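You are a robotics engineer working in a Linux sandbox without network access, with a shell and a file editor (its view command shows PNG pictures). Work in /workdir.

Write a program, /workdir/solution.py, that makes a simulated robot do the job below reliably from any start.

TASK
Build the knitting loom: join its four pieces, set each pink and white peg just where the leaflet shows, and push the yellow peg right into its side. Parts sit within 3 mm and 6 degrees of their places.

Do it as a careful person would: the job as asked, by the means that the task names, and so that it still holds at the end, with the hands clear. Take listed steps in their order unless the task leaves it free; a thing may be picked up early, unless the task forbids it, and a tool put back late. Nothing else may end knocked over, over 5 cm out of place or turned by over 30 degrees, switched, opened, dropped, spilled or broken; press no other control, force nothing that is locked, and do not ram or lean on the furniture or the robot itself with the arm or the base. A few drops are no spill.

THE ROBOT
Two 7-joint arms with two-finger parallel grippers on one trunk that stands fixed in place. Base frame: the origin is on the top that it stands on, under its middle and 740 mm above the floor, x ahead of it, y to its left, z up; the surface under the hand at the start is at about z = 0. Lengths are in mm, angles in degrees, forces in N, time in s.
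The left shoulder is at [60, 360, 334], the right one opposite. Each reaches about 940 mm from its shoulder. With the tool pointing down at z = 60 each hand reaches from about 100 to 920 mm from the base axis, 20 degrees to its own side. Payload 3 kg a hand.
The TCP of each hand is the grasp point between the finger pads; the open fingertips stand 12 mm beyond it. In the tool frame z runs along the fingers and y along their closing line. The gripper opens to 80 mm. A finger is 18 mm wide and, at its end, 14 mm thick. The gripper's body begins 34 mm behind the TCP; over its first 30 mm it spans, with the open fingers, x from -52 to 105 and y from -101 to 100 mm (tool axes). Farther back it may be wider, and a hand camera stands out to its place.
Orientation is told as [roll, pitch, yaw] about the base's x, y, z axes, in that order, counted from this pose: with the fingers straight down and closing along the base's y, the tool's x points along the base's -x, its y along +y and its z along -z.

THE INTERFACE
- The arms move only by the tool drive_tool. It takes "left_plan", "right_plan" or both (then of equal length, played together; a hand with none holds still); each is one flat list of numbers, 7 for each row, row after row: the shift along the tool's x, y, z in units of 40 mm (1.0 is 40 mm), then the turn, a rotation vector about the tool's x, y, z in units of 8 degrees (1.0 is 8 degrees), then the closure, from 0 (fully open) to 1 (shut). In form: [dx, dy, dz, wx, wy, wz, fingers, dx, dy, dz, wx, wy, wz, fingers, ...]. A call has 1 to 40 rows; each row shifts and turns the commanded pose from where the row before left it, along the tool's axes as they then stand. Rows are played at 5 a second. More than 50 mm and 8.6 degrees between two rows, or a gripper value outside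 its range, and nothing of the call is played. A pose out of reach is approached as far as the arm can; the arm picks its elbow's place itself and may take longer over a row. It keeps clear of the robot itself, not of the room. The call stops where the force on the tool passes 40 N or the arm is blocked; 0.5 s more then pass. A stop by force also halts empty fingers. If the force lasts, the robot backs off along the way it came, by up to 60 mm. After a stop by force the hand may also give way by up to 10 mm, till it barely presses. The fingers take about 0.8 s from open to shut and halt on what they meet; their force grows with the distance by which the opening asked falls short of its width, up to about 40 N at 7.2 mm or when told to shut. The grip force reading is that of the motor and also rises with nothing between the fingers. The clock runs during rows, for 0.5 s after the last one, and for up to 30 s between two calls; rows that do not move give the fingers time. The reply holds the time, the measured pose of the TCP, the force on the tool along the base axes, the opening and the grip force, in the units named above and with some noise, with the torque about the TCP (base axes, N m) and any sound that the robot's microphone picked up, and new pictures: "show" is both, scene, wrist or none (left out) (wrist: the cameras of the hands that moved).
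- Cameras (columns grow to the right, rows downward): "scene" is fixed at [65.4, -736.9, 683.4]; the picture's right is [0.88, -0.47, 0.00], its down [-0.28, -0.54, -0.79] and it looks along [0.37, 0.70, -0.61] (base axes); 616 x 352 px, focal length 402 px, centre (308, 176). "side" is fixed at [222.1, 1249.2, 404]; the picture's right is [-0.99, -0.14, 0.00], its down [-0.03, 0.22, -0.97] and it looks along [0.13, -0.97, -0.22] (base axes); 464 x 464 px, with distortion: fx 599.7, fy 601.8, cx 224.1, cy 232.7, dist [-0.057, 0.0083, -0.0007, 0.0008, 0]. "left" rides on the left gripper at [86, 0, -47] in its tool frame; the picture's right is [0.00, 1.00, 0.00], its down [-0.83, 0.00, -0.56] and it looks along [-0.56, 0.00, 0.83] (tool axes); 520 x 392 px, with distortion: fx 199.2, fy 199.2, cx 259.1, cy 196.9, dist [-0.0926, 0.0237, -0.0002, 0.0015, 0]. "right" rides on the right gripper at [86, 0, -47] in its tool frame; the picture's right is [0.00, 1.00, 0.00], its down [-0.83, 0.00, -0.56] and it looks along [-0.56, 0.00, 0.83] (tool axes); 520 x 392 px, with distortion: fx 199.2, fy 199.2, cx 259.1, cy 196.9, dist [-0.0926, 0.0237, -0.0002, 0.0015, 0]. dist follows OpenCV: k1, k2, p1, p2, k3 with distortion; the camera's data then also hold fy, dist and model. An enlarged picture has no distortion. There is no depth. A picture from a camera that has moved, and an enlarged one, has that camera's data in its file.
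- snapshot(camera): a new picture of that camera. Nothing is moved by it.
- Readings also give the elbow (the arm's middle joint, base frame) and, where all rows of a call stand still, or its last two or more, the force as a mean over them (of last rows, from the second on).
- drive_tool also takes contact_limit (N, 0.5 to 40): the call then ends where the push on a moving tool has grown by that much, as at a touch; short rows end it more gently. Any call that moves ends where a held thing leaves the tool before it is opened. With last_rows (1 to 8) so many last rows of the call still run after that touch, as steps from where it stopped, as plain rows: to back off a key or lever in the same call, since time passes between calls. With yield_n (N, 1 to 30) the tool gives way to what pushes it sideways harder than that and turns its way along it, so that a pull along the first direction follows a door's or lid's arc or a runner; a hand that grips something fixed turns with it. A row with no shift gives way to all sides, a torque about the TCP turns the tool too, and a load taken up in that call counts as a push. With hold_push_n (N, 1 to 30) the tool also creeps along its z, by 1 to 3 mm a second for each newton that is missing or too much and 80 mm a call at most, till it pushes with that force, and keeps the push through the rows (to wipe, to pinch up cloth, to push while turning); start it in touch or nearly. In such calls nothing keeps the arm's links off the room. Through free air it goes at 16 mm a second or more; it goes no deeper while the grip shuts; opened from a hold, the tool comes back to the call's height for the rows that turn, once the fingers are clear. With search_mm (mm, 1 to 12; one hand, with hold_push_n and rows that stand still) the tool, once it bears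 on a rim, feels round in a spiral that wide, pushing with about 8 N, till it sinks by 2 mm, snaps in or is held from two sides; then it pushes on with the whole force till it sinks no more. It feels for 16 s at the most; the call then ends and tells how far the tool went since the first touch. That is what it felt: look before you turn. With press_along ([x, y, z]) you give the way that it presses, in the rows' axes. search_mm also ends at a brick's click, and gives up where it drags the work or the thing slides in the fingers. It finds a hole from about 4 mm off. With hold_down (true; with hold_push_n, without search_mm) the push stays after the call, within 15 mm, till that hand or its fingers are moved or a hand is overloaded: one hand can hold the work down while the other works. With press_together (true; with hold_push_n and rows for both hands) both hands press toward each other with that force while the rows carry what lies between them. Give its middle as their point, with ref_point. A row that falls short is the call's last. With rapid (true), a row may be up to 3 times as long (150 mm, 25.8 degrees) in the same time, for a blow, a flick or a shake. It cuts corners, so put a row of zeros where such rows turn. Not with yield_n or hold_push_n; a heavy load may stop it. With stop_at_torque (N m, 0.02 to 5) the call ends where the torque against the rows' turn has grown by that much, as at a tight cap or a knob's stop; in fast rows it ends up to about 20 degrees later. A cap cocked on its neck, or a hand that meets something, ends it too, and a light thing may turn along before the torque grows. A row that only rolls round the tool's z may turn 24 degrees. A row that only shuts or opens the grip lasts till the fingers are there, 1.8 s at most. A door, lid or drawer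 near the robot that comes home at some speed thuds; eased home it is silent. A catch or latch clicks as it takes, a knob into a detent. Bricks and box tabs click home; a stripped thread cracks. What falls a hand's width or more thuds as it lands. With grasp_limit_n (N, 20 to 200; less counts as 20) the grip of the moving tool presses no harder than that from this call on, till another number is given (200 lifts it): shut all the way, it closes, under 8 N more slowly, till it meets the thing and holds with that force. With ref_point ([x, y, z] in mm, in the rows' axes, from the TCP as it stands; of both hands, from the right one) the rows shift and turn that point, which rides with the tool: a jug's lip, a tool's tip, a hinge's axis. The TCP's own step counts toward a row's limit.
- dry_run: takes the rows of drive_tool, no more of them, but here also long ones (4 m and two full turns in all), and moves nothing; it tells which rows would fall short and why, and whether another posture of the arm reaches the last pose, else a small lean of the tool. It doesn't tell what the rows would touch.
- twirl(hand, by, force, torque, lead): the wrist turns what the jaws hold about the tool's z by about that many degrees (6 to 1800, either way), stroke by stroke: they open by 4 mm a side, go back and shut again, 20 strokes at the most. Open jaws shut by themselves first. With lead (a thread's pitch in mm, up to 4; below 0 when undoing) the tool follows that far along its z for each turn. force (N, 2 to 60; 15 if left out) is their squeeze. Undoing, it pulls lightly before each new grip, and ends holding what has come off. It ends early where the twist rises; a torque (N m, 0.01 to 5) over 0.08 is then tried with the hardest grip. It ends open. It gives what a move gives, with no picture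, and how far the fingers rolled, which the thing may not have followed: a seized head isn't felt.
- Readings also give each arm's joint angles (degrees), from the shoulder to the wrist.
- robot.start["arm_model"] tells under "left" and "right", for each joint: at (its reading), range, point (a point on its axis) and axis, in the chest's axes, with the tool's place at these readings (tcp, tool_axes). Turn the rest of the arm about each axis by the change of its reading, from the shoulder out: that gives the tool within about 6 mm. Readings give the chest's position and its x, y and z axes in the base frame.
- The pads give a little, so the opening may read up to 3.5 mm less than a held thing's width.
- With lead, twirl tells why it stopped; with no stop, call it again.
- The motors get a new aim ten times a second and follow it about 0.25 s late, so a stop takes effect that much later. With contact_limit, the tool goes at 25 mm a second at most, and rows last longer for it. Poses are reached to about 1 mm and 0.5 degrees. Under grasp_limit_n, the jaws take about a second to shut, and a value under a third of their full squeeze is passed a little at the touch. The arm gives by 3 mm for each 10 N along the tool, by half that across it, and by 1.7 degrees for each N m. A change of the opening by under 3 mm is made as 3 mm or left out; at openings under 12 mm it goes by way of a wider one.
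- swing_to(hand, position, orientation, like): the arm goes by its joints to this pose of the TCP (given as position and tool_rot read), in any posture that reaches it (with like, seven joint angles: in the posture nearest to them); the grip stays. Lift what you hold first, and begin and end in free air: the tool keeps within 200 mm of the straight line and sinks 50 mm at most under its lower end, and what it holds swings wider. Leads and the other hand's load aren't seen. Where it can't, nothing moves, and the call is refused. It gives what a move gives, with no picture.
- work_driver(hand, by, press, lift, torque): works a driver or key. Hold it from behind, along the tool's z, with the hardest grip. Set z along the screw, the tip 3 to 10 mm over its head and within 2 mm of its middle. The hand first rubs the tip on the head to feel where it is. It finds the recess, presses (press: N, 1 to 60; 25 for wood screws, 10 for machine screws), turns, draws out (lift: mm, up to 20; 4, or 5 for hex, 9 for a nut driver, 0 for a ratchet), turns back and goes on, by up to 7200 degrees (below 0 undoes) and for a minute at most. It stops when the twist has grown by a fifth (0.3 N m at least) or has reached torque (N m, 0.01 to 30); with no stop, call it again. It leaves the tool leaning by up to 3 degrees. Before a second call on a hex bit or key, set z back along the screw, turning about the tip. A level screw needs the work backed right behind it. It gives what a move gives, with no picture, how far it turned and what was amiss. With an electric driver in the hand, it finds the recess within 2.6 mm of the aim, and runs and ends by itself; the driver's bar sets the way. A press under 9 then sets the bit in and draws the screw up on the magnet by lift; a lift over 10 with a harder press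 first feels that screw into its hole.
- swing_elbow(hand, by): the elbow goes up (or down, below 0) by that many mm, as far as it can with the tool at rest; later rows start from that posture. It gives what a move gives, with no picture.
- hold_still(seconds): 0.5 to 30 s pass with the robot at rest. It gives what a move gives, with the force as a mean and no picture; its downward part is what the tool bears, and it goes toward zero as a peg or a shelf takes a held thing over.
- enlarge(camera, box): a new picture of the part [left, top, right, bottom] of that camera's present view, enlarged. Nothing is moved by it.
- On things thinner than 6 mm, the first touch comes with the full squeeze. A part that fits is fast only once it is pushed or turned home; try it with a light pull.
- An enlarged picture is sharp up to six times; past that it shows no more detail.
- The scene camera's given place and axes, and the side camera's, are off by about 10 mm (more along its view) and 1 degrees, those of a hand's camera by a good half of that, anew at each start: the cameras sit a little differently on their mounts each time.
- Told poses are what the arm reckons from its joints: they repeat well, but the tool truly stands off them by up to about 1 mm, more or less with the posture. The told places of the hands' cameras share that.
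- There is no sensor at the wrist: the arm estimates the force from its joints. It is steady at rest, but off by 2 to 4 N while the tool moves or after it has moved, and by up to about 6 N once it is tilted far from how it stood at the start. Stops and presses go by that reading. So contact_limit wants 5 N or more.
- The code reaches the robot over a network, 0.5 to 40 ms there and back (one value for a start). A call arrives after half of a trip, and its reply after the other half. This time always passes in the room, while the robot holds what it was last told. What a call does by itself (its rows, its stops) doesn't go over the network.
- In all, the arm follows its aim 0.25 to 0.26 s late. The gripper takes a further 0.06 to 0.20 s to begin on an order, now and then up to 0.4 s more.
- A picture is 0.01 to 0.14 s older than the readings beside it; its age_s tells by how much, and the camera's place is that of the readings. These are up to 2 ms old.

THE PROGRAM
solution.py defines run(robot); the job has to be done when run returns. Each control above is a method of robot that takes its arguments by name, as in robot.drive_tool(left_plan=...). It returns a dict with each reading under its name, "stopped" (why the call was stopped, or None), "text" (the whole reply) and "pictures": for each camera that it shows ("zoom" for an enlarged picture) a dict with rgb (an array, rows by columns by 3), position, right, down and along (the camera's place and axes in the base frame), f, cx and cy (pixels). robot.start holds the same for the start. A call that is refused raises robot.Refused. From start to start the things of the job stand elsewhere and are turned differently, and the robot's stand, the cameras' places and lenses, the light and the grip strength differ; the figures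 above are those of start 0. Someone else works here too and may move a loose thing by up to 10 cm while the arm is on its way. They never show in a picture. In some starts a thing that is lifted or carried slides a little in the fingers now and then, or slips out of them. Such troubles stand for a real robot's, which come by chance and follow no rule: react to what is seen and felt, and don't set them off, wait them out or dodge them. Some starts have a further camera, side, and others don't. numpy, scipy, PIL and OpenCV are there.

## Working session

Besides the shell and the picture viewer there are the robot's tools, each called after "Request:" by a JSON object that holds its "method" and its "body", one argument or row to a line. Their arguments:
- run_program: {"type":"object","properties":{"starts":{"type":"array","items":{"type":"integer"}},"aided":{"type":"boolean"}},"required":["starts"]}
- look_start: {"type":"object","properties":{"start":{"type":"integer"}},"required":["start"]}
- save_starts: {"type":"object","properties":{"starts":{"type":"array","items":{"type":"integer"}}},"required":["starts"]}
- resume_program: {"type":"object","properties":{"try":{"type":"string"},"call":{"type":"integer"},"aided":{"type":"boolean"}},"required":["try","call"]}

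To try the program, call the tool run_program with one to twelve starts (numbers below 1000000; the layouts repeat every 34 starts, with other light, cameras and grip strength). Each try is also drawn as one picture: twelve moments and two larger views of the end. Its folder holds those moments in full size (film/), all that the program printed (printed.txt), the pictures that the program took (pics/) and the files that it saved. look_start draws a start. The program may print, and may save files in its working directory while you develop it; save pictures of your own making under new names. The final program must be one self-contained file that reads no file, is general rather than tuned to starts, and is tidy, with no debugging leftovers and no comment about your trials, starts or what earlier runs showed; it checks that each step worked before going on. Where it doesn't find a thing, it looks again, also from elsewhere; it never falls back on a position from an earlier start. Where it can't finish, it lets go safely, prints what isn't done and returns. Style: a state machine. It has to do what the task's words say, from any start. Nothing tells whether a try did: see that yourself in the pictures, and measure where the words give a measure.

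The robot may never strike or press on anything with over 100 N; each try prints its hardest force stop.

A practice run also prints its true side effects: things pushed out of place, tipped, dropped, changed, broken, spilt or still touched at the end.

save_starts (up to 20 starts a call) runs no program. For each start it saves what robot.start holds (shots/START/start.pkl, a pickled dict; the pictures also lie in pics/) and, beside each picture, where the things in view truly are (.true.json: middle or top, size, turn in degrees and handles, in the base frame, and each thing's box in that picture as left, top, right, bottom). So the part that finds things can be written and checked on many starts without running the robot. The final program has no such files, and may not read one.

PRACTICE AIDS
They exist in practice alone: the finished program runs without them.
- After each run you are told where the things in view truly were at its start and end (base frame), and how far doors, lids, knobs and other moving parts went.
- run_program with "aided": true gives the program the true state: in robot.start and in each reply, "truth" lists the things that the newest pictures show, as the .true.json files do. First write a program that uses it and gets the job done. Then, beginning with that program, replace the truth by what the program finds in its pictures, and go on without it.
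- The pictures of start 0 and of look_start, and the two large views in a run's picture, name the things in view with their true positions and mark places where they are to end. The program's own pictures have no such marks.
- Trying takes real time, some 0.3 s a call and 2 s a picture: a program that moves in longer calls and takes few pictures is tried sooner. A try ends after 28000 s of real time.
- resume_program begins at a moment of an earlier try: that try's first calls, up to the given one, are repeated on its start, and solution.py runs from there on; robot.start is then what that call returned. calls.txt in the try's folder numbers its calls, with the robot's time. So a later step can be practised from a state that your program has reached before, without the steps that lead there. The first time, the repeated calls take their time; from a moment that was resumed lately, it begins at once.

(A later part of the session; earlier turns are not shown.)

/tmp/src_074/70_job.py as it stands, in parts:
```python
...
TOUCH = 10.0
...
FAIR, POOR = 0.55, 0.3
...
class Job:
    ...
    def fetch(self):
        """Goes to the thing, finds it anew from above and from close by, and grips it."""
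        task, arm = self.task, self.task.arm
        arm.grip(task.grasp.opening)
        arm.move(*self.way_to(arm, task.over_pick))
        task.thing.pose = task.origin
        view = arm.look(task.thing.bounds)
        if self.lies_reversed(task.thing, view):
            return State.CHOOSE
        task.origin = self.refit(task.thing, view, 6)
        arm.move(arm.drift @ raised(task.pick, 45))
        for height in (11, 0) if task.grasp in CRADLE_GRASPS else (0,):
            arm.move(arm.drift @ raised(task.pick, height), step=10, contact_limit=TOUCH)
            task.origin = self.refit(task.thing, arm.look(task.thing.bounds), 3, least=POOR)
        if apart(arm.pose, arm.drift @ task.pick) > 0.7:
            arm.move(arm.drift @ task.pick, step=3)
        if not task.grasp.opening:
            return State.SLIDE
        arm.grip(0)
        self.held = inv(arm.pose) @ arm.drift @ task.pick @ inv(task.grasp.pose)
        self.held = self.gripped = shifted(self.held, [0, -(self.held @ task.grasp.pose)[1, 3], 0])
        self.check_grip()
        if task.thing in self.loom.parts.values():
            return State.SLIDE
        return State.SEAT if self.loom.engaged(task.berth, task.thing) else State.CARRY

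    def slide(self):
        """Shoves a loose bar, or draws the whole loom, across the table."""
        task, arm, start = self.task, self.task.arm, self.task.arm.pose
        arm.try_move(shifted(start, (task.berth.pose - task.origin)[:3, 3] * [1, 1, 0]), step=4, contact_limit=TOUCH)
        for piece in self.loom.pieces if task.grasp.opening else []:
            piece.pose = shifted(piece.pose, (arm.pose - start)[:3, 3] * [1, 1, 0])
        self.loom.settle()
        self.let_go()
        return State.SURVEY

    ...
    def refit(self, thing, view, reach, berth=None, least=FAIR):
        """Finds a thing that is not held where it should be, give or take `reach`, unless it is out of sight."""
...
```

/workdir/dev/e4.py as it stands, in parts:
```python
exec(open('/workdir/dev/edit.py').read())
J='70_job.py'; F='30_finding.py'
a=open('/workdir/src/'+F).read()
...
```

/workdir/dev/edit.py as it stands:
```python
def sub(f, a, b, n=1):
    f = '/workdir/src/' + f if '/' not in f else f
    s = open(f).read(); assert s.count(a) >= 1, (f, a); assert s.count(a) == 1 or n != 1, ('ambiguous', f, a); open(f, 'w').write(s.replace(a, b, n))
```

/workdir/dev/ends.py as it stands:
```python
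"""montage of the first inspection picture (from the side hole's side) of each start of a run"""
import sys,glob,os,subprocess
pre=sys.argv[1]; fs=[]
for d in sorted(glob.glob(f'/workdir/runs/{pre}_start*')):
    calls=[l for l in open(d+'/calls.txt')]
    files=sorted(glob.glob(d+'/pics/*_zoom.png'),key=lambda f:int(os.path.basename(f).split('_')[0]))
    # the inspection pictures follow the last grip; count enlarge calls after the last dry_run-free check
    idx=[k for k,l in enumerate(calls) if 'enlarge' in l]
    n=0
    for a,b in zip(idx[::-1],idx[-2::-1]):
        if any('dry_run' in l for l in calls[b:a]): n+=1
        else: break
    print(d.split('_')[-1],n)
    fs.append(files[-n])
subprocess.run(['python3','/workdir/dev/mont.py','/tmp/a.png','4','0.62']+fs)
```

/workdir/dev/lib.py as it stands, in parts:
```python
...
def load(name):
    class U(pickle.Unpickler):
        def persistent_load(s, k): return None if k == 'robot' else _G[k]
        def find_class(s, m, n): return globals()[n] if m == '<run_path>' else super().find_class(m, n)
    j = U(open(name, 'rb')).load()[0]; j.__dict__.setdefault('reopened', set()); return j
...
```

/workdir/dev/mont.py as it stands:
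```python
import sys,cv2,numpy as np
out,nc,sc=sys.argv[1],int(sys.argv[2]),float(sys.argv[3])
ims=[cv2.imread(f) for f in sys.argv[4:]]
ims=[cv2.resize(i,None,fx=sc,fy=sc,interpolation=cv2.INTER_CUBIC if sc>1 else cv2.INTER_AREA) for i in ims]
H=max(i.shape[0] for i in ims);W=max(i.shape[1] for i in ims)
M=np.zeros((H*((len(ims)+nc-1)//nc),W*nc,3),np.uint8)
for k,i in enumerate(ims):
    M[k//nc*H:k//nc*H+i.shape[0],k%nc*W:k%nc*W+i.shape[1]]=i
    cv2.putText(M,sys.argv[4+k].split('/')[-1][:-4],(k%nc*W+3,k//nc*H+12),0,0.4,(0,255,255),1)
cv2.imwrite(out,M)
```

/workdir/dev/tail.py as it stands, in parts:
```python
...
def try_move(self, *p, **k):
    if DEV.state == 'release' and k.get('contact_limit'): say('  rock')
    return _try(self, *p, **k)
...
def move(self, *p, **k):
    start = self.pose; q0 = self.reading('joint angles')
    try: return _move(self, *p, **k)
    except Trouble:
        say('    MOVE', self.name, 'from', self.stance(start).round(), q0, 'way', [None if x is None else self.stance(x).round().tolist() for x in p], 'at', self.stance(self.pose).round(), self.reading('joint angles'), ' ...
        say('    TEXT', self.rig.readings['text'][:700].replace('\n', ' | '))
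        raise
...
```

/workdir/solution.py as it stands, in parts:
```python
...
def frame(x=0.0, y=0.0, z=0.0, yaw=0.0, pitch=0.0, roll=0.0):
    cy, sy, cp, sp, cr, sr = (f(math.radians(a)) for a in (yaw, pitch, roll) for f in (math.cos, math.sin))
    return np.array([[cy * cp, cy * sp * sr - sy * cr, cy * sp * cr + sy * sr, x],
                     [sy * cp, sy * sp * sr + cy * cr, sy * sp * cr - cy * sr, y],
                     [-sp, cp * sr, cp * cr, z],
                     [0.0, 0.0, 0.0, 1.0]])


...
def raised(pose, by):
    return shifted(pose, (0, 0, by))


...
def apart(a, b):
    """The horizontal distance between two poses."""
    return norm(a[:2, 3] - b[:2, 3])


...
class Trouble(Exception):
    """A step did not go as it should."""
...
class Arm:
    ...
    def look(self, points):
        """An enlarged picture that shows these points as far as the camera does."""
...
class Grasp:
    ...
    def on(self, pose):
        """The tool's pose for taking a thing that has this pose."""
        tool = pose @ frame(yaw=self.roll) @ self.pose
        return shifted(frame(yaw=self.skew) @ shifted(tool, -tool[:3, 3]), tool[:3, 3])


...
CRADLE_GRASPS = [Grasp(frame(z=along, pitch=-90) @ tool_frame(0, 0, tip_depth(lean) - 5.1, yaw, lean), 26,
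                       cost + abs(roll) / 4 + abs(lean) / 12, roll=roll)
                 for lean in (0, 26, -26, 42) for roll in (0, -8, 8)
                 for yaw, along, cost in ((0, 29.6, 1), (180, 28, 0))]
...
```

```bash
cd /workdir; python3 dev/ends.py 076; cat > dev/sweeps.py <<'E'
"""the last calls and pictures before each re-survey of a plain run"""
import json,glob,os,sys
d=sys.argv[1]; n=int(sys.argv[2]) if len(sys.argv)>2 else 14
L=[l.split() for l in open(d+'/calls.txt')]
sw=[k for k,l in enumerate(L) if l[3]=='swing_to' and k+4<len(L) and all(L[k+j][3]=='enlarge' for j in range(1,5))]
first=[k for k in sw if not any(k-j in sw for j in range(5,10))]
files=sorted(glob.glob(d+'/pics/*_zoom.png'),key=lambda f:int(os.path.basename(f).split('_')[0]))
calls=[k for k,l in enumerate(L) if l[3]=='enlarge']
pm=dict(zip(calls[::-1],files[::-1]))
for k in first[1:]:
    print('--')
    for j in range(k-n,k):
        extra=''
        if j in pm:
            c=json.load(open(pm[j][:-4]+'.json')); extra=os.path.basename(pm[j])+' '+str([round(x) for x in c['position']])+str([round(x,2) for x in c['along']])+str([round(x,2) for x in c['right']])
        print(*L[j],extra)
E
python3 dev/sweeps.py runs/076_start250 12 | grep "zoom\|--"; python3 dev/sweeps.py runs/076_start248 14 | tail -15
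```

```text
start246 2
start247 2
start248 2
start249 2
start250 2
start251 2
start252 2
start253 2
--
180 245.3 s enlarge 202_zoom.png [274, -517, 180][-0.06, -0.08, -0.99][-0.79, 0.61, -0.0]
183 248.5 s enlarge 205_zoom.png [276, -518, 108][-0.06, -0.08, -0.99][-0.79, 0.61, 0.0]
--
241 316.4 s enlarge 266_zoom.png [300, -580, 133][0.43, 0.36, -0.83][-0.64, 0.77, 0.0]
244 319.5 s enlarge 269_zoom.png [299, -580, 60][0.43, 0.36, -0.83][-0.63, 0.77, 0.0]
--
692 875.8 s enlarge 734_zoom.png [384, -499, 148][0.46, -0.26, -0.85][0.5, 0.87, 0.0]
695 878.6 s enlarge 738_zoom.png [378, -498, 85][0.47, -0.27, -0.84][0.5, 0.87, -0.01]
--
754 953.8 s enlarge 798_zoom.png [528, -585, 141][-0.5, 0.29, -0.82][-0.5, -0.86, -0.0]
757 956.4 s enlarge 801_zoom.png [526, -584, 80][-0.49, 0.29, -0.82][-0.5, -0.86, 0.0]
--
816 1030.3 s enlarge 861_zoom.png [375, -506, 143][0.54, -0.19, -0.82][0.5, 0.85, 0.14]
819 1033.0 s enlarge 864_zoom.png [376, -504, 82][0.53, -0.18, -0.83][0.5, 0.85, 0.14]
--
236 283.0 s enlarge 262_zoom.png [389, -55, 131][0.49, 0.28, -0.83][-0.5, 0.86, -0.01]
237 286.9 s drive_tool 
238 288.8 s swing_to 
239 290.9 s swing_to 
240 291.0 s dry_run 
241 291.9 s drive_tool 
242 300.4 s drive_tool 
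243 302.4 s drive_tool 
244 303.1 s drive_tool 
245 304.9 s drive_tool 
246 306.2 s drive_tool 
247 311.5 s drive_tool 
248 316.2 s swing_to 
249 317.3 s drive_tool 
```

View /tmp/a.png

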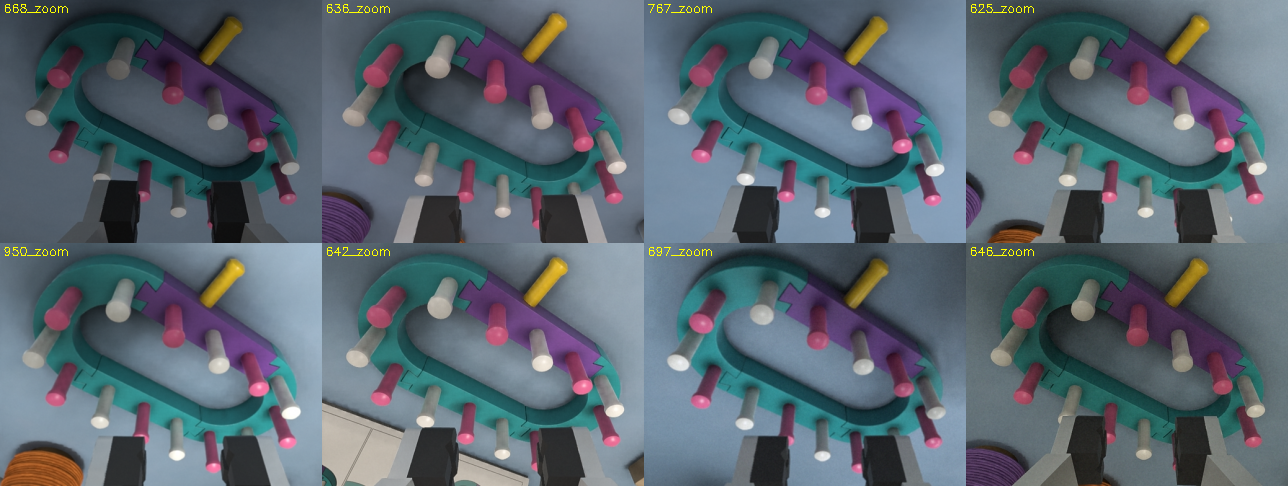

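```bash
cd /workdir && d=runs/076_start250/pics; ls $d | grep zoom.png | sort -n | awk -F_ '$1>=915 && $1<=935' | tr '\n' ' '; python3 dev/mont.py /tmp/a.png 3 0.8 $d/734_zoom.png $d/798_zoom.png $d/861_zoom.png $d/738_zoom.png $d/801_zoom.png $d/864_zoom.png; grep -n "def cradle_under" -B12 -A8 src/30_finding.py
```

```text
916_zoom.png 917_zoom.png 918_zoom.png 919_zoom.png 924_zoom.png 927_zoom.png 930_zoom.png 934_zoom.png 282-    guesses = usual_guesses(plan, colour, things) + [(peg.pose, ON_TABLE, 6) for peg in of_kind(former, PEG, colour)]
283-    found = confirm_pegs(guesses, colour, plan.views, things)
284-    if len(found) < STOCK[PEG, colour]:
285-        found += confirm_pegs(fallen_guesses(plan, colour, things), colour, plan.views, things + found)
286-    return found[:STOCK[PEG, colour]]
287-
288-
289-def on_cradle(peg):
290-    """Whether the yellow peg is neither on the table nor in the purple bar."""
291-    return peg.place[2] > 13.5
292-
293-
294:def cradle_under(peg):
295-    return Thing(CRADLE, "wood", frame(*carry(peg.pose, [0, 0, 29])[:2], 0, heading(peg.pose[:3, 2])))
296-
297-
298-def side_hole_contrast(view, bar_pose):
299-    """How much the place of the side hole differs from the wall beside it; near 0 on the plain side."""
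300-    patch = np.mgrid[-7:7.1:0.5, -7:7.1:0.5, :1].reshape(3, -1).T
301-
302-    def roughness(along):
```

View /tmp/a.png

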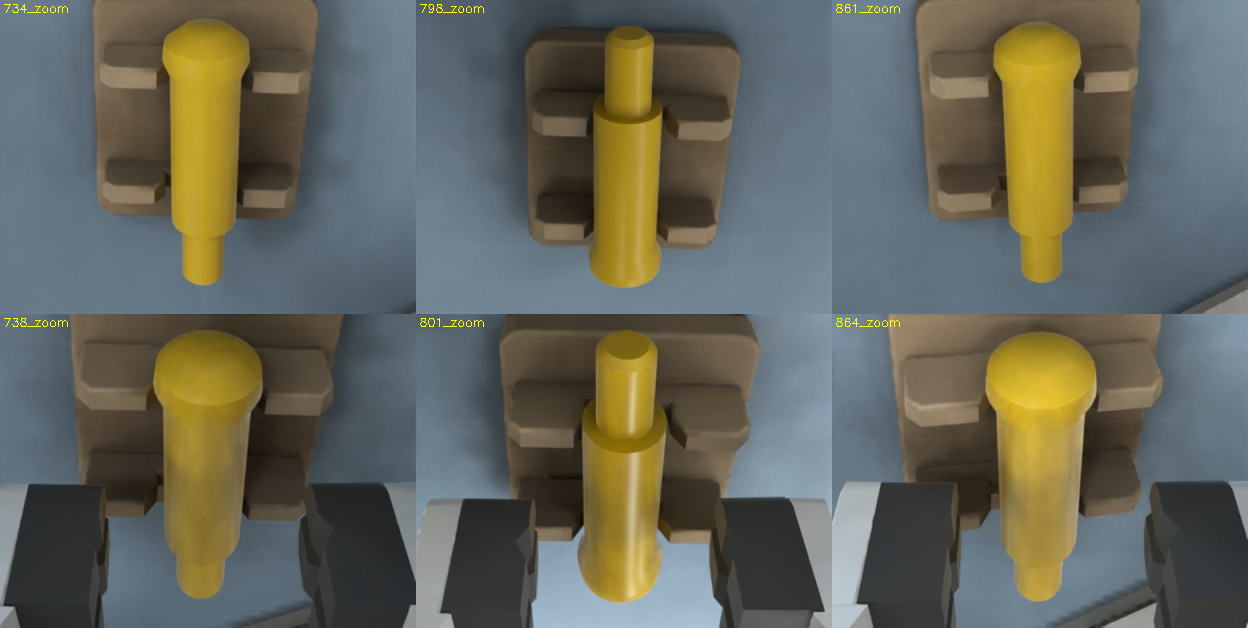

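```bash
cd /workdir && cat > /tmp/e1.py <<'E'
exec(open('dev/edit.py').read())
sub('70_job.py', '''        for height in (11, 0) if task.grasp in CRADLE_GRASPS else (0,):
            arm.move(arm.drift @ raised(task.pick, height), step=10, contact_limit=TOUCH)
            task.origin = self.refit(task.thing, arm.look(task.thing.bounds), 3, least=POOR)
        if apart(arm.pose, arm.drift @ task.pick) > 0.7:
            arm.move(arm.drift @ task.pick, step=3)
        if not task.grasp.opening:
''', '''        if task.grasp in CRADLE_GRASPS:
            self.reach_into_cradle()
        else:
            self.reach_down()
        if not task.grasp.opening:
''')
sub('70_job.py', '''    def slide(self):''', '''    def reach_down(self):
        task, arm = self.task, self.task.arm
        arm.move(arm.drift @ task.pick, step=10, contact_limit=TOUCH)
        task.origin = self.refit(task.thing, arm.look(task.thing.bounds), 3, least=POOR)
        if apart(arm.pose, arm.drift @ task.pick) > 0.7:
            arm.move(arm.drift @ task.pick, step=3)

    def reach_into_cradle(self):
        """Lowers the fingers between the cradle's posts; after a touch it tries a little farther along the peg."""
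        task, arm = self.task, self.task.arm
        for along, height in itertools.product((0, 1.5, -1.5, 3, -3), (11, 0)):
            pick = task.grasp.on(task.origin @ frame(z=along))
            stopped = arm.try_move(arm.drift @ raised(pick, height), step=10, contact_limit=TOUCH)
            task.origin = self.refit(task.thing, arm.look(task.thing.bounds), 3, least=POOR)
            if not (height or stopped):
                return
        raise Trouble("the fingers do not pass between the cradle's posts")

    def slide(self):''')
E
python3 /tmp/e1.py; bash dev/build.sh dev/tail.py; echo "/workdir/runs/075_start240/st0567_choose.pkl 3" > dev/resume.txt
```

```text
(no output)
```

Request:
{"method": "resume_program", "body": {
  "try": "075_start240",
  "call": 567
}}

```text
start 240: the program ran to its end; ended at 794 s after 39 calls; force stops 0; side effects: none; picture: runs/077_start240/film.png
truly, at the start (base frame, mm): knitting loom bar middle [307.0, -190.0, 11.0], turned -15.0 degrees; knitting loom bar middle [334.0, -62.0, 11.0], turned 67.0 degrees; knitting loom bend middle [141.0, -31.0, 11.0], turned -78.0 degrees; knitting loom bend middle [102.0, -533.0, 11.0], turned -1.0 degrees; loom peg middle [185.0, 168.0, 26.0], turned 170.0 degrees; loom peg middle [269.0, 68.0, 36.0], turned -90.0 degrees; loom peg middle [313.0, 112.0, 36.0], turned -90.0 degrees; loom peg middle [313.0, 68.0, 36.0], turned -90.0 degrees; loom peg middle [357.0, 112.0, 36.0], turned -90.0 degrees; loom peg middle [357.0, 68.0, 36.0], turned -90.0 degrees; loom peg middle [401.0, 112.0, 36.0], turned -90.0 degrees; loom peg middle [274.0, -557.0, 36.0], turned -90.0 degrees; loom peg middle [274.0, -601.0, 36.0], turned -90.0 degrees; loom peg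 middle [318.0, -557.0, 36.0], turned -90.0 degrees; loom peg middle [318.0, -601.0, 36.0], turned -90.0 degrees; loom peg middle [362.0, -557.0, 36.0], turned -90.0 degrees
truly, at the end (base frame, mm): knitting loom bar middle [342.0, -136.0, 11.0], turned 117.0 degrees; knitting loom bar middle [252.0, -180.0, 11.0], turned 117.0 degrees; knitting loom bend middle [337.0, -238.0, 11.0], turned -63.0 degrees; knitting loom bend middle [257.0, -77.0, 11.0], turned 116.0 degrees; loom peg middle [221.0, -109.0, 34.0], turned -145.0 degrees; loom peg middle [290.0, -246.0, 34.0], turned -95.0 degrees; loom peg middle [361.0, -241.0, 34.0], turned -114.0 degrees; loom peg middle [268.0, -57.0, 34.0], turned -141.0 degrees; loom peg middle [359.0, -169.0, 34.0], turned -141.0 degrees; loom peg middle [252.0, -180.0, 34.0], turned -112.0 degrees; loom peg middle [324.0, -102.0, 34.0], turned -120.0 degrees; loom peg middle [269.0, -213.0, 34.0], turned 7.0 degrees; loom peg middle [327.0, -258.0, 34.0], turned -34.0 degrees; loom peg middle [235.0, -146.0, 34.0], turned -20.0 degrees; loom peg middle [373.0, -205.0, 34.0], turned 54.0 degrees; loom peg middle [304.0, -69.0, 34.0], turned 67.0 degrees
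The loom is built.
tasks 21 setbacks 0 calls 606 clock 794.4 real 576
```

```bash
cd /workdir && cut -c1-220 runs/077_start240/log.txt | grep -v "fit .* G " | head -50; cat > dev/patch_cradle.py <<'E'
for _g in CRADLE_GRASPS: _g.pose = frame(z=3.5) @ _g.pose
E
echo "/workdir/runs/075_start240/st0567_choose.pkl 3 /workdir/dev/patch_cradle.py" > dev/resume.txt
```

```text
CHOOSE call 567 clock 732.5 real 532
  task yellow peg [ 536. -416.   15.] -> yellow peg [ 337. -115.   11.] right cost 6.59 pick [ -5. 452.  23. 153.  -2.  -8.] put [ 40. 398.  18. -14.  -0.  -0.]
FETCH call 568 clock 732.5 real 532
      fit 571 T yellow r 6 q 0.93 n 138 [-0.73  0.23 -0.97] [-0.3  -0.43 -0.01]
      fit 571 T yellow r 6 q 0.54 n 136 [-0.94  0.33  0.51] [ 0.07  0.12 -0.21]
      fit 571 T yellow r 6 q 0.93 n 138 [-0.73  0.23 -0.97] [-0.3  -0.43 -0.01]
      fit 574 T yellow r 3 q 0.66 n 119 [-0.28  0.14  0.2 ] [-0.16 -0.24 -0.08]
      fit 576 T yellow r 3 q 0.77 n 113 [-0.25  0.17  0.32] [-0.15 -0.21 -0.32]
CARRY call 577 clock 743.8 real 539
AIM call 578 clock 751.0 real 544
      fit 579 T yellow r 2 q 1.0 n 57 [-0.14  0.13  0.04] [-0.02 -0.   -0.06]
ENTER call 579 clock 751.0 real 545
      fit 581 T yellow r 2 q 0.97 n 33 [-0.54  0.09 -0.1 ] [ 0.01  1.54 -0.11]
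    meas [-0.17  0.41 18.49  0.42  1.62 -0.36] F [-0.1  0.8 -0.2] w 10.7
      fit 583 T yellow r 2 q 0.94 n 31 [-0.17  0.17 -0.03] [0.01 0.52 0.02]
    meas [-0.74  0.31 17.12 -0.01  0.49 -0.08] F [0.2 1.  0.2] w 10.7
      fit 585 T yellow r 2 q 0.96 n 28 [-0.29  0.18 -0.06] [0.01 0.93 0.1 ]
    meas [-0.33 -0.34 15.96 -0.1   0.19  0.19] F [0.  1.2 0.3] w 10.7
      fit 587 T yellow r 2 q 0.48 n 12 [-0.13  0.14 -0.  ] [-0.01  0.13 -0.04]
    meas [-0.3   0.08  6.59 -0.1   0.25  0.16] F [-0.7  1.1 -0.4] w 10.7
SEAT call 587 clock 758.0 real 553
      fit 588 T yellow r 2 q 0.48 n 12 [0.13 0.15 0.02] [ 0.01 -0.01 -0.06]
    meas [-0.3   0.04  6.52 -0.17  0.34  0.21] F [-0.7  1.1 -0.4] w 10.7
      fit 590 T yellow r 2 q 0.48 n 12 [0.02 0.19 0.  ] [-0.02  0.03 -0.05]
    meas [-0.06 -0.1   1.41  0.4   0.31  0.15] F [-0.2  1.2  1. ] w 10.7
RELEASE call 590 clock 760.5 real 559
      fit 592 T yellow r 3 q 0.94 n 49 [0.84 0.08 1.78] [-1.39  0.09  0.11]
      fit 592 T yellow r 3 q 0.04 n 47 [-0.76  0.05 -1.31] [-0.01 -1.88  0.11]
      fit 592 T yellow r 3 q 0.03 n 34 [0.13 0.24 0.21] [-0.01  0.31 -0.35]
CHECK call 593 clock 763.2 real 562
      fit 594 T yellow r 6 q 1.0 n 79 [ 0.17 -0.27 -0.7 ] [ 0.16  0.72 -0.  ]
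  seated yellow peg misfit 0.54 [-0.16 -0.2  -0.7 ]
CHOOSE call 594 clock 763.2 real 563
INSPECT call 594 clock 763.2 real 563
      fit 600 P purple r 4 q 0.81 n 201 [-0.15  0.21 -0.04] [ 0.19 -0.32 -0.08]
      fit 600 P teal r 4 q 0.76 n 202 [0.89 0.05 1.2 ] [ 0.38 -0.04 -0.08]
      fit 600 P teal r 4 q 0.81 n 136 [-0.38  0.56  0.45] [-0.41 -0.11 -1.02]
      fit 600 P teal r 4 q 0.84 n 220 [0.06 2.   0.93] [ 0.01 -0.62  0.11]
      fit 600 T pink r 4 q 0.93 n 92 [-0.05 -0.31  0.94] [-0.18 -0.32 -0.  ]
      fit 600 T white r 4 q 0.83 n 87 [-0.49 -0.14  0.77] [ 0.29  0.06 -0.  ]
      fit 600 T pink r 4 q 0.93 n 80 [-0.69 -0.4   1.08] [-0.2  -0.11 -0.  ]
      fit 600 T white r 4 q 1.0 n 77 [-0.74 -0.28 -0.08] [-0.03 -0.03  0.  ]
      fit 600 T pink r 4 q 1.0 n 84 [-0.65 -0.32 -0.48] [-0.66  0.1  -0.  ]
      fit 600 T white r 4 q 0.95 n 87 [-0.19 -0.14 -0.04] [ 0.1  0.4 -0. ]
      fit 600 T pink r 4 q 1.0 n 94 [ 0.5  -0.27  0.2 ] [-0.8 -0.1 -0. ]
      fit 600 T white r 4 q 0.87 n 69 [ 0.17 -0.07 -0.22] [-0.5   0.23 -0.  ]
      fit 600 T pink r 4 q 1.0 n 60 [ 0.22 -0.1   0.26] [-0.42 -0.3   0.  ]
      fit 600 T white r 4 q 0.97 n 98 [ 0.4  -0.1   0.36] [-0.52 -0.39  0.  ]
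      fit 600 T pink r 4 q 0.0 n 0 [0. 0. 0.] [ 0.  0. -0.]
      fit 600 T white r 4 q 0.0 n 0 [0. 0. 0.] [ 0.  0. -0.]
```

Request:
{"method": "resume_program", "body": {
  "try": "075_start240",
  "call": 567
}}

```text
start 240: the program ran to its end; ended at 830 s after 83 calls; force stops 0; side effects: none; picture: runs/078_start240/film.png
truly, at the start (base frame, mm): knitting loom bar middle [307.0, -190.0, 11.0], turned -15.0 degrees; knitting loom bar middle [334.0, -62.0, 11.0], turned 67.0 degrees; knitting loom bend middle [141.0, -31.0, 11.0], turned -78.0 degrees; knitting loom bend middle [102.0, -533.0, 11.0], turned -1.0 degrees; loom peg middle [185.0, 168.0, 26.0], turned 170.0 degrees; loom peg middle [269.0, 68.0, 36.0], turned -90.0 degrees; loom peg middle [313.0, 112.0, 36.0], turned -90.0 degrees; loom peg middle [313.0, 68.0, 36.0], turned -90.0 degrees; loom peg middle [357.0, 112.0, 36.0], turned -90.0 degrees; loom peg middle [357.0, 68.0, 36.0], turned -90.0 degrees; loom peg middle [401.0, 112.0, 36.0], turned -90.0 degrees; loom peg middle [274.0, -557.0, 36.0], turned -90.0 degrees; loom peg middle [274.0, -601.0, 36.0], turned -90.0 degrees; loom peg middle [318.0, -557.0, 36.0], turned -90.0 degrees; loom peg middle [318.0, -601.0, 36.0], turned -90.0 degrees; loom peg middle [362.0, -557.0, 36.0], turned -90.0 degrees
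truly, at the end (base frame, mm): knitting loom bar middle [326.0, -144.0, 11.0], turned 119.0 degrees; knitting loom bar middle [239.0, -191.0, 11.0], turned 119.0 degrees; knitting loom bend middle [326.0, -246.0, 11.0], turned -61.0 degrees; knitting loom bend middle [239.0, -89.0, 11.0], turned 118.0 degrees; loom peg middle [205.0, -122.0, 34.0], turned -142.0 degrees; loom peg middle [280.0, -256.0, 34.0], turned -93.0 degrees; loom peg middle [350.0, -248.0, 34.0], turned -112.0 degrees; loom peg middle [250.0, -68.0, 34.0], turned -140.0 degrees; loom peg middle [345.0, -177.0, 34.0], turned -138.0 degrees; loom peg middle [239.0, -191.0, 34.0], turned -110.0 degrees; loom peg middle [308.0, -111.0, 34.0], turned -117.0 degrees; loom peg middle [257.0, -224.0, 34.0], turned 10.0 degrees; loom peg middle [316.0, -267.0, 34.0], turned -31.0 degrees; loom peg middle [220.0, -158.0, 34.0], turned -19.0 degrees; loom peg middle [360.0, -212.0, 34.0], turned 56.0 degrees; loom peg middle [286.0, -79.0, 34.0], turned 70.0 degrees
The loom is built.
tasks 21 setbacks 0 calls 650 clock 830.4 real 100
```

```bash
cd /workdir && cut -c1-250 runs/078_start240/log.txt | grep -v "fit .* G " | sed '/INSPECT/,$d' | head -120
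```

```text
CHOOSE call 567 clock 732.5 real 0
  task yellow peg [ 536. -416.   15.] -> yellow peg [ 337. -115.   11.] right cost 6.93 pick [ -5. 449.  23. 153.  -2.  -8.] put [ 40. 401.  18. -14.  -0.  -0.]
FETCH call 568 clock 732.5 real 1
      fit 571 T yellow r 6 q 0.99 n 139 [-0.79  0.08 -1.06] [-0.33 -0.46 -0.06]
      fit 571 T yellow r 6 q 0.57 n 136 [-1.    0.19  0.42] [ 0.1   0.15 -0.2 ]
      fit 571 T yellow r 6 q 0.99 n 139 [-0.79  0.08 -1.06] [-0.33 -0.46 -0.06]
      fit 574 T yellow r 3 q 0.71 n 122 [-0.12  0.13  0.25] [-0.16 -0.24 -0.  ]
    ! 575 drive_tool stopped in row 2 (right hand): the force on the tool changed by as much as was asked; the   [([506.8, -400.8, 29.6], [-0.1, 0.3, 0.2])]
      fit 576 T yellow r 3 q 0.71 n 119 [ 0.8  -0.09  0.37] [-0.12 -0.19 -0.14]
      fit 578 T yellow r 3 q 0.91 n 122 [ 0.17 -0.03  0.27] [-0.17 -0.18 -0.04]
    ! 579 drive_tool stopped in row 2 (right hand): the force on the tool changed by as much as was asked; the   [([507.0, -398.5, 30.0], [-0.9, 0.9, 1.0])]
      fit 580 T yellow r 3 q 0.94 n 121 [ 0.27 -0.2   0.1 ] [-0.2  -0.26 -0.27]
      fit 582 T yellow r 3 q 0.98 n 121 [0.14 0.   0.48] [-0.06 -0.04  0.01]
    ! 583 drive_tool stopped in row 2 (right hand): the force on the tool changed by as much as was asked; the   [([509.4, -400.6, 29.8], [-0.1, 1.4, 1.8])]
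      fit 584 T yellow r 3 q 0.97 n 119 [ 0.33 -0.58  0.07] [-0.12 -0.18 -0.05]
      fit 586 T yellow r 3 q 0.98 n 123 [0.03 0.39 0.2 ] [-0.01  0.02 -0.02]
    ! 587 drive_tool stopped in row 2 (right hand): the force on the tool changed by as much as was asked; the   [([506.4, -398.4, 30.0], [0.1, 1.0, 1.1])]
      fit 588 T yellow r 3 q 0.99 n 122 [ 0.53 -0.31 -0.05] [-0.06 -0.06 -0.04]
      fit 590 T yellow r 3 q 0.99 n 121 [-0.08  0.07  0.05] [-0.08 -0.08  0.  ]
      fit 592 T yellow r 3 q 0.98 n 113 [ 0.17 -0.16  0.  ] [-0.   -0.03 -0.  ]
CARRY call 593 clock 751.0 real 15
AIM call 594 clock 758.4 real 19
      fit 595 T yellow r 2 q 1.0 n 57 [-0.36  0.07  0.12] [-0.02 -0.3   0.14]
ENTER call 595 clock 758.4 real 20
      fit 597 T yellow r 2 q 1.0 n 35 [-0.66  0.01 -0.03] [0.02 0.67 0.33]
    meas [-0.43  0.02 18.6   0.82  0.78 -0.3 ] F [ 0.3  0.5 -0.2] w 10.6
      fit 599 T yellow r 2 q 0.97 n 31 [-0.32  0.   -0.02] [0.02 0.4  0.27]
    meas [-0.28  0.76 16.76  0.32  0.45  0.06] F [-0.1  0.6 -0.2] w 10.6
      fit 601 T yellow r 2 q 0.93 n 30 [-0.19 -0.   -0.07] [0.   0.43 0.22]
    meas [-0.1  -0.09 16.43  0.36  0.45  0.07] F [-0.1  1.1 -0.4] w 10.6
      fit 603 T yellow r 2 q 0.48 n 12 [-0.18 -0.03 -0.01] [-0.01  0.12  0.03]
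    meas [-1.03  0.1  11.65  0.78  0.52  0.01] F [2.  0.8 2.1] w 10.6
AIM call 604 clock 768.3 real 33
      fit 605 T yellow r 2 q 1.0 n 58 [-0.28  0.02  0.11] [ 0.02 -0.3   0.15]
ENTER call 605 clock 768.3 real 34
      fit 607 T yellow r 2 q 1.0 n 35 [-0.6   0.07  0.03] [-0.02  0.7   0.08]
    meas [-0.03  0.16 18.59  0.06  1.22  0.16] F [ 0.3  0.3 -0.5] w 10.6
      fit 609 T yellow r 2 q 1.0 n 32 [-0.29 -0.03 -0.02] [0.03 0.5  0.12]
    meas [-0.63  0.82 16.78  0.02  0.46  0.12] F [ 0.7  0.5 -0.4] w 10.6
      fit 611 T yellow r 2 q 1.0 n 29 [-0.54 -0.06 -0.05] [0.03 0.84 0.02]
    meas [-0.16  0.18 15.93  0.08 -0.14 -0.02] F [ 0.3  0.7 -1.1] w 10.6
      fit 613 T yellow r 2 q 0.48 n 12 [-0.02 -0.01 -0.  ] [-0.    0.01  0.01]
    meas [-0.61 -0.03 11.88  0.89 -0.05 -0.05] F [1.5 2.1 3. ] w 10.6
AIM call 614 clock 778.2 real 48
      fit 615 T yellow r 2 q 1.0 n 57 [-0.34  0.04  0.11] [-0.01 -0.38  0.04]
ENTER call 615 clock 778.2 real 49
      fit 617 T yellow r 2 q 0.94 n 34 [-0.71 -0.01  0.  ] [0.05 1.04 0.08]
    meas [-0.38 -0.22 18.01 -0.11  1.56 -0.38] F [ 0.4  0.9 -0.3] w 10.6
      fit 619 T yellow r 2 q 0.94 n 31 [-0.29  0.    0.  ] [-0.02  0.26  0.04]
    meas [ 0.18  0.26 17.41 -0.15  0.52 -0.28] F [0.2 0.6 0.6] w 10.6
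      fit 621 T yellow r 2 q 0.97 n 29 [-0.26 -0.03 -0.02] [0.01 0.5  0.15]
    meas [ 0.45 -0.28 16.47 -0.13  0.14  0.02] F [0.1 0.3 0.5] w 10.6
      fit 623 T yellow r 2 q 0.48 n 12 [-0.15  0.04 -0.02] [ 0.01  0.08 -0.01]
    meas [-0.22 -0.29 12.55  0.89  0.18  0.01] F [2.4 1.6 2.4] w 10.6
AIM call 624 clock 788.5 real 64
      fit 625 T yellow r 2 q 1.0 n 57 [-0.36  0.07  0.17] [-0.01 -0.35 -0.04]
ENTER call 625 clock 788.5 real 65
      fit 627 T yellow r 2 q 0.97 n 35 [-0.69 -0.02  0.06] [ 0.02  0.84 -0.06]
    meas [-0.7  -0.07 18.47  0.27  1.63 -0.15] F [-0.2  0.9 -1. ] w 10.6
      fit 629 T yellow r 2 q 0.97 n 32 [-0.4  -0.1  -0.02] [ 0.01  0.63 -0.1 ]
    meas [-1.   -0.02 16.5  -0.25  0.6   0.02] F [-0.8  0.3 -1. ] w 10.6
      fit 631 T yellow r 2 q 0.48 n 12 [ 0.02  0.04 -0.  ] [ 0.01 -0.01 -0.02]
    meas [-1.21  0.08  6.25 -0.19  0.72 -0.02] F [-1.3 -0.2  1.1] w 10.6
SEAT call 631 clock 794.6 real 73
      fit 632 T yellow r 2 q 0.48 n 12 [-0.17 -0.   -0.01] [-0.01  0.11  0.01]
    meas [-1.2   0.07  6.29 -0.15  0.69 -0.03] F [-1.3 -0.2  1.1] w 10.6
      fit 634 T yellow r 2 q 0.48 n 12 [-0.11  0.06 -0.01] [-0.02  0.06  0.  ]
    meas [-1.02 -0.13  0.1   0.12  0.75 -0.02] F [1.2 1.4 3.3] w 10.6
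RELEASE call 634 clock 796.9 real 81
      fit 636 T yellow r 3 q 0.7 n 50 [-0.17 -1.17  1.85] [ 0.52  0.92 -3.27]
      fit 636 T yellow r 3 q 0.0 n 43 [-0. -0.  0.] [-0. -0. -0.]
      fit 636 T yellow r 3 q 0.03 n 36 [0. 0. 0.] [-0.    0.   -0.01]
CHECK call 637 clock 799.8 real 84
      fit 638 T yellow r 6 q 0.99 n 79 [ 0.19 -0.15 -0.74] [ 0.57  0.63 -0.  ]
  seated yellow peg misfit 0.55 [-0.09  0.11 -0.74]
CHOOSE call 638 clock 799.8 real 85
```

```bash
cd /workdir && cat > /tmp/e1.py <<'E'
exec(open('dev/edit.py').read())
s=open('src/70_job.py').read()
a=s.index('    def reach_down(self):'); b=s.index('    def slide(self):')
s=s[:a]+'''    def reach_down(self):
        task, arm = self.task, self.task.arm
        arm.move(arm.drift @ task.pick, step=10, contact_limit=TOUCH)
        self.look_between_fingers()
        if apart(arm.pose, arm.drift @ task.pick) > 0.7:
            arm.move(arm.drift @ task.pick, step=3)

    def reach_into_cradle(self):
        """Lowers the fingers between the cradle's posts; after a touch it tries a little farther along the peg."""
        task, arm = self.task, self.task.arm
        arm.move(arm.drift @ raised(task.pick, 11), step=10, contact_limit=TOUCH)
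        self.look_between_fingers()
        for along in (0, -1.5, 1.5, -3, 3):
            pick = arm.drift @ task.grasp.on(task.origin @ frame(z=along))
            stopped = arm.try_move(raised(pick, 11), pick, step=10, contact_limit=TOUCH)
            self.look_between_fingers()
            if not stopped:
                return
        raise Trouble("the fingers do not pass between the cradle's posts")

    def look_between_fingers(self):
        task = self.task
        task.origin = self.refit(task.thing, task.arm.look(task.thing.bounds), 3, least=POOR)

'''+s[b:]
open('src/70_job.py','w').write(s)
E
python3 /tmp/e1.py; bash dev/build.sh dev/tail.py; sed -i 's/z=3.5/z=-3.0/' dev/patch_cradle.py
```

```text
(no output)
```

Request:
{"method": "resume_program", "body": {
  "try": "075_start240",
  "call": 567
}}

```text
start 240: the program ran to its end; ended at 807 s after 53 calls; force stops 0; side effects: none; picture: runs/079_start240/film.png
truly, at the start (base frame, mm): knitting loom bar middle [307.0, -190.0, 11.0], turned -15.0 degrees; knitting loom bar middle [334.0, -62.0, 11.0], turned 67.0 degrees; knitting loom bend middle [141.0, -31.0, 11.0], turned -78.0 degrees; knitting loom bend middle [102.0, -533.0, 11.0], turned -1.0 degrees; loom peg middle [185.0, 168.0, 26.0], turned 170.0 degrees; loom peg middle [269.0, 68.0, 36.0], turned -90.0 degrees; loom peg middle [313.0, 112.0, 36.0], turned -90.0 degrees; loom peg middle [313.0, 68.0, 36.0], turned -90.0 degrees; loom peg middle [357.0, 112.0, 36.0], turned -90.0 degrees; loom peg middle [357.0, 68.0, 36.0], turned -90.0 degrees; loom peg middle [401.0, 112.0, 36.0], turned -90.0 degrees; loom peg middle [274.0, -557.0, 36.0], turned -90.0 degrees; loom peg middle [274.0, -601.0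, 36.0], turned -90.0 degrees; loom peg middle [318.0, -557.0, 36.0], turned -90.0 degrees; loom peg middle [318.0, -601.0, 36.0], turned -90.0 degrees; loom peg middle [362.0, -557.0, 36.0], turned -90.0 degrees
truly, at the end (base frame, mm): knitting loom bar middle [339.0, -137.0, 11.0], turned 117.0 degrees; knitting loom bar middle [250.0, -181.0, 11.0], turned 117.0 degrees; knitting loom bend middle [336.0, -239.0, 11.0], turned -63.0 degrees; knitting loom bend middle [254.0, -79.0, 11.0], turned 116.0 degrees; loom peg middle [219.0, -111.0, 34.0], turned -144.0 degrees; loom peg middle [289.0, -248.0, 34.0], turned -95.0 degrees; loom peg middle [359.0, -243.0, 34.0], turned -114.0 degrees; loom peg middle [265.0, -58.0, 34.0], turned -141.0 degrees; loom peg middle [357.0, -171.0, 34.0], turned -140.0 degrees; loom peg middle [250.0, -181.0, 34.0], turned -112.0 degrees; loom peg middle [322.0, -103.0, 34.0], turned -119.0 degrees; loom peg middle [267.0, -215.0, 34.0], turned 8.0 degrees; loom peg middle [325.0, -260.0, 34.0], turned -34.0 degrees; loom peg middle [233.0, -148.0, 34.0], turned -20.0 degrees; loom peg middle [371.0, -206.0, 34.0], turned 54.0 degrees; loom peg middle [301.0, -70.0, 34.0], turned 68.0 degrees
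The loom is built.
tasks 21 setbacks 0 calls 620 clock 807.4 real 95
```

```bash
cd /workdir && cut -c1-250 runs/079_start240/log.txt | grep -v "fit .* G " | sed '/INSPECT/,$d' | head -60; sed -i 's/z=-3.0/z=2.5/' dev/patch_cradle.py
```

```text
CHOOSE call 567 clock 732.5 real 0
  task yellow peg [ 536. -416.   15.] -> yellow peg [ 337. -115.   11.] right cost 8.46 pick [ -5. 455.  23. 153.  -2.  -8.] put [ 41. 395.  18. -14.  -0.  -0.]
FETCH call 568 clock 732.5 real 1
      fit 571 T yellow r 6 q 0.97 n 136 [-0.93  0.17 -1.09] [-0.33 -0.49 -0.07]
      fit 571 T yellow r 6 q 0.57 n 134 [-1.16  0.27  0.5 ] [ 0.19  0.26 -0.19]
      fit 571 T yellow r 6 q 0.97 n 136 [-0.93  0.17 -1.09] [-0.33 -0.49 -0.07]
      fit 574 T yellow r 3 q 0.64 n 118 [-0.05  0.12  0.35] [-0.14 -0.2  -0.03]
    ! 575 drive_tool stopped in row 3 (right hand): the force on the tool changed by as much as was asked; the   [([512.6, -402.3, 30.1], [0.2, 0.9, 1.1])]
      fit 576 T yellow r 3 q 0.89 n 117 [-0.02 -1.49  0.23] [-0.21 -0.24 -0.23]
    ! 577 drive_tool stopped in row 3 (right hand): the force on the tool changed by as much as was asked; the   [([514.0, -405.4, 30.0], [-0.3, 1.3, 1.5])]
      fit 578 T yellow r 3 q 0.93 n 115 [ 0.56 -0.44  0.43] [-0.1  -0.15 -0.04]
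      fit 580 T yellow r 3 q 0.96 n 113 [ 0.91 -0.49  0.06] [-0.17 -0.27  0.14]
CARRY call 581 clock 746.3 real 14
AIM call 582 clock 753.5 real 22
      fit 583 T yellow r 2 q 1.0 n 57 [-0.38  0.12  0.04] [-0.01 -0.22 -0.17]
ENTER call 583 clock 753.5 real 23
      fit 585 T yellow r 2 q 0.97 n 35 [-0.79  0.04 -0.08] [ 0.01  1.33 -0.26]
    meas [-1.06 -0.34 18.52  0.15  1.15 -0.27] F [0.2 1.1 0.7] w 10.9
      fit 587 T yellow r 2 q 0.9 n 30 [-0.26  0.08 -0.08] [-0.03  0.58 -0.11]
    meas [-0.82  0.25 16.6   0.03  0.74  0.08] F [-0.1  1.4  0.4] w 10.9
      fit 589 T yellow r 2 q 1.0 n 29 [-0.13  0.07 -0.04] [-0.02  0.15  0.01]
    meas [-0.34  0.14 16.73  0.22 -0.06 -0.09] F [ 0.   1.2 -0.1] w 10.9
      fit 591 T yellow r 2 q 0.52 n 13 [ 0.04  0.07 -0.01] [ 0.   -0.09 -0.01]
    meas [-0.61  0.03 10.11  0.72  0.16 -0.05] F [1.3 1.2 2.7] w 10.9
AIM call 592 clock 763.8 real 42
      fit 593 T yellow r 2 q 1.0 n 58 [-0.33  0.08  0.05] [-0.01 -0.12 -0.13]
ENTER call 593 clock 763.8 real 43
      fit 595 T yellow r 2 q 0.88 n 34 [-0.49  0.07 -0.01] [ 0.    0.85 -0.06]
      fit 595 T yellow r 2 q 0.87 n 31 [-3.37  0.22 -1.12] [-0.    0.41 -0.16]
      fit 595 T yellow r 2 q 0.24 n 22 [-1.11  0.63 -0.46] [ 0.   -0.82 -0.19]
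      fit 595 T yellow r 2 q 0.62 n 37 [ 1.56 -0.11  0.63] [ 0.   -0.24  0.04]
    meas [-0.31  0.31 17.97  0.33  0.9   0.07] F [-0.3  0.5 -0.8] w 10.9
      fit 597 T yellow r 2 q 0.97 n 30 [-0.45  0.03 -0.01] [ 0.01  0.7  -0.29]
    meas [-0.9   0.35 16.73  0.36  0.32  0.02] F [-0.1  1.1 -0.3] w 10.9
      fit 599 T yellow r 2 q 0.97 n 31 [-0.46  0.01 -0.05] [ 0.    0.77 -0.1 ]
    meas [-0.31 -0.13 16.77 -0.14  0.43 -0.03] F [-0.2  0.8 -0.6] w 10.9
      fit 601 T yellow r 2 q 0.48 n 12 [-0.05  0.14 -0.01] [-0.01  0.04 -0.04]
    meas [-0.33  0.11  6.82 -0.22  0.53  0.03] F [0.9 0.9 2.9] w 10.9
SEAT call 601 clock 771.0 real 58
      fit 602 T yellow r 2 q 0.52 n 13 [-0.07  0.08 -0.01] [-0.02  0.03 -0.02]
    meas [-0.31  0.09  6.73 -0.24  0.53  0.02] F [0.9 0.9 2.9] w 10.9
      fit 604 T yellow r 2 q 0.48 n 12 [-0.19  0.07 -0.04] [-0.    0.04 -0.02]
    meas [-0.29  0.05  0.43  0.09  0.6   0.06] F [1.2 2.2 2.9] w 10.9
RELEASE call 604 clock 773.6 real 69
      fit 606 T yellow r 3 q 0.7 n 50 [-0.08 -0.02  1.15] [0.27 0.57 0.16]
      fit 606 T yellow r 3 q 0.05 n 38 [-0.49  0.4  -0.9 ] [-0.03 -1.31 -0.59]
      fit 606 T yellow r 3 q 0.03 n 37 [-0.25 -0.46 -0.4 ] [ 0.01 -0.59  0.67]
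CHECK call 607 clock 776.3 real 74
      fit 608 T yellow r 6 q 1.0 n 80 [ 0.18 -0.02 -0.38] [ 0.21  0.58 -0.  ]
  seated yellow peg misfit 0.31 [-0.09  0.07 -0.38]
CHOOSE call 608 clock 776.3 real 75
```

Request:
{"method": "resume_program", "body": {
  "try": "075_start240",
  "call": 567
}}

```text
start 240: the program ran to its end; ended at 798 s after 43 calls; force stops 1, the hardest at 40 N; side effects: none; picture: runs/080_start240/film.png
truly, at the start (base frame, mm): knitting loom bar middle [307.0, -190.0, 11.0], turned -15.0 degrees; knitting loom bar middle [334.0, -62.0, 11.0], turned 67.0 degrees; knitting loom bend middle [141.0, -31.0, 11.0], turned -78.0 degrees; knitting loom bend middle [102.0, -533.0, 11.0], turned -1.0 degrees; loom peg middle [185.0, 168.0, 26.0], turned 170.0 degrees; loom peg middle [269.0, 68.0, 36.0], turned -90.0 degrees; loom peg middle [313.0, 112.0, 36.0], turned -90.0 degrees; loom peg middle [313.0, 68.0, 36.0], turned -90.0 degrees; loom peg middle [357.0, 112.0, 36.0], turned -90.0 degrees; loom peg middle [357.0, 68.0, 36.0], turned -90.0 degrees; loom peg middle [401.0, 112.0, 36.0], turned -90.0 degrees; loom peg middle [274.0, -557.0, 36.0], turned -90.0 degrees; loom peg middle [274.0, -601.0, 36.0], turned -90.0 degrees; loom peg middle [318.0, -557.0, 36.0], turned -90.0 degrees; loom peg middle [318.0, -601.0, 36.0], turned -90.0 degrees; loom peg middle [362.0, -557.0, 36.0], turned -90.0 degrees
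truly, at the end (base frame, mm): knitting loom bar middle [340.0, -136.0, 11.0], turned 117.0 degrees; knitting loom bar middle [250.0, -181.0, 11.0], turned 117.0 degrees; knitting loom bend middle [336.0, -238.0, 11.0], turned -63.0 degrees; knitting loom bend middle [255.0, -78.0, 11.0], turned 116.0 degrees; loom peg middle [219.0, -110.0, 34.0], turned -144.0 degrees; loom peg middle [289.0, -247.0, 34.0], turned -95.0 degrees; loom peg middle [359.0, -242.0, 34.0], turned -114.0 degrees; loom peg middle [266.0, -58.0, 34.0], turned -141.0 degrees; loom peg middle [357.0, -170.0, 34.0], turned -141.0 degrees; loom peg middle [251.0, -181.0, 34.0], turned -112.0 degrees; loom peg middle [322.0, -102.0, 34.0], turned -120.0 degrees; loom peg middle [268.0, -214.0, 34.0], turned 7.0 degrees; loom peg middle [325.0, -259.0, 34.0], turned -34.0 degrees; loom peg middle [233.0, -147.0, 34.0], turned -20.0 degrees; loom peg middle [371.0, -206.0, 34.0], turned 54.0 degrees; loom peg middle [302.0, -70.0, 34.0], turned 68.0 degrees
The loom is built.
tasks 21 setbacks 0 calls 610 clock 798.4 real 60
```

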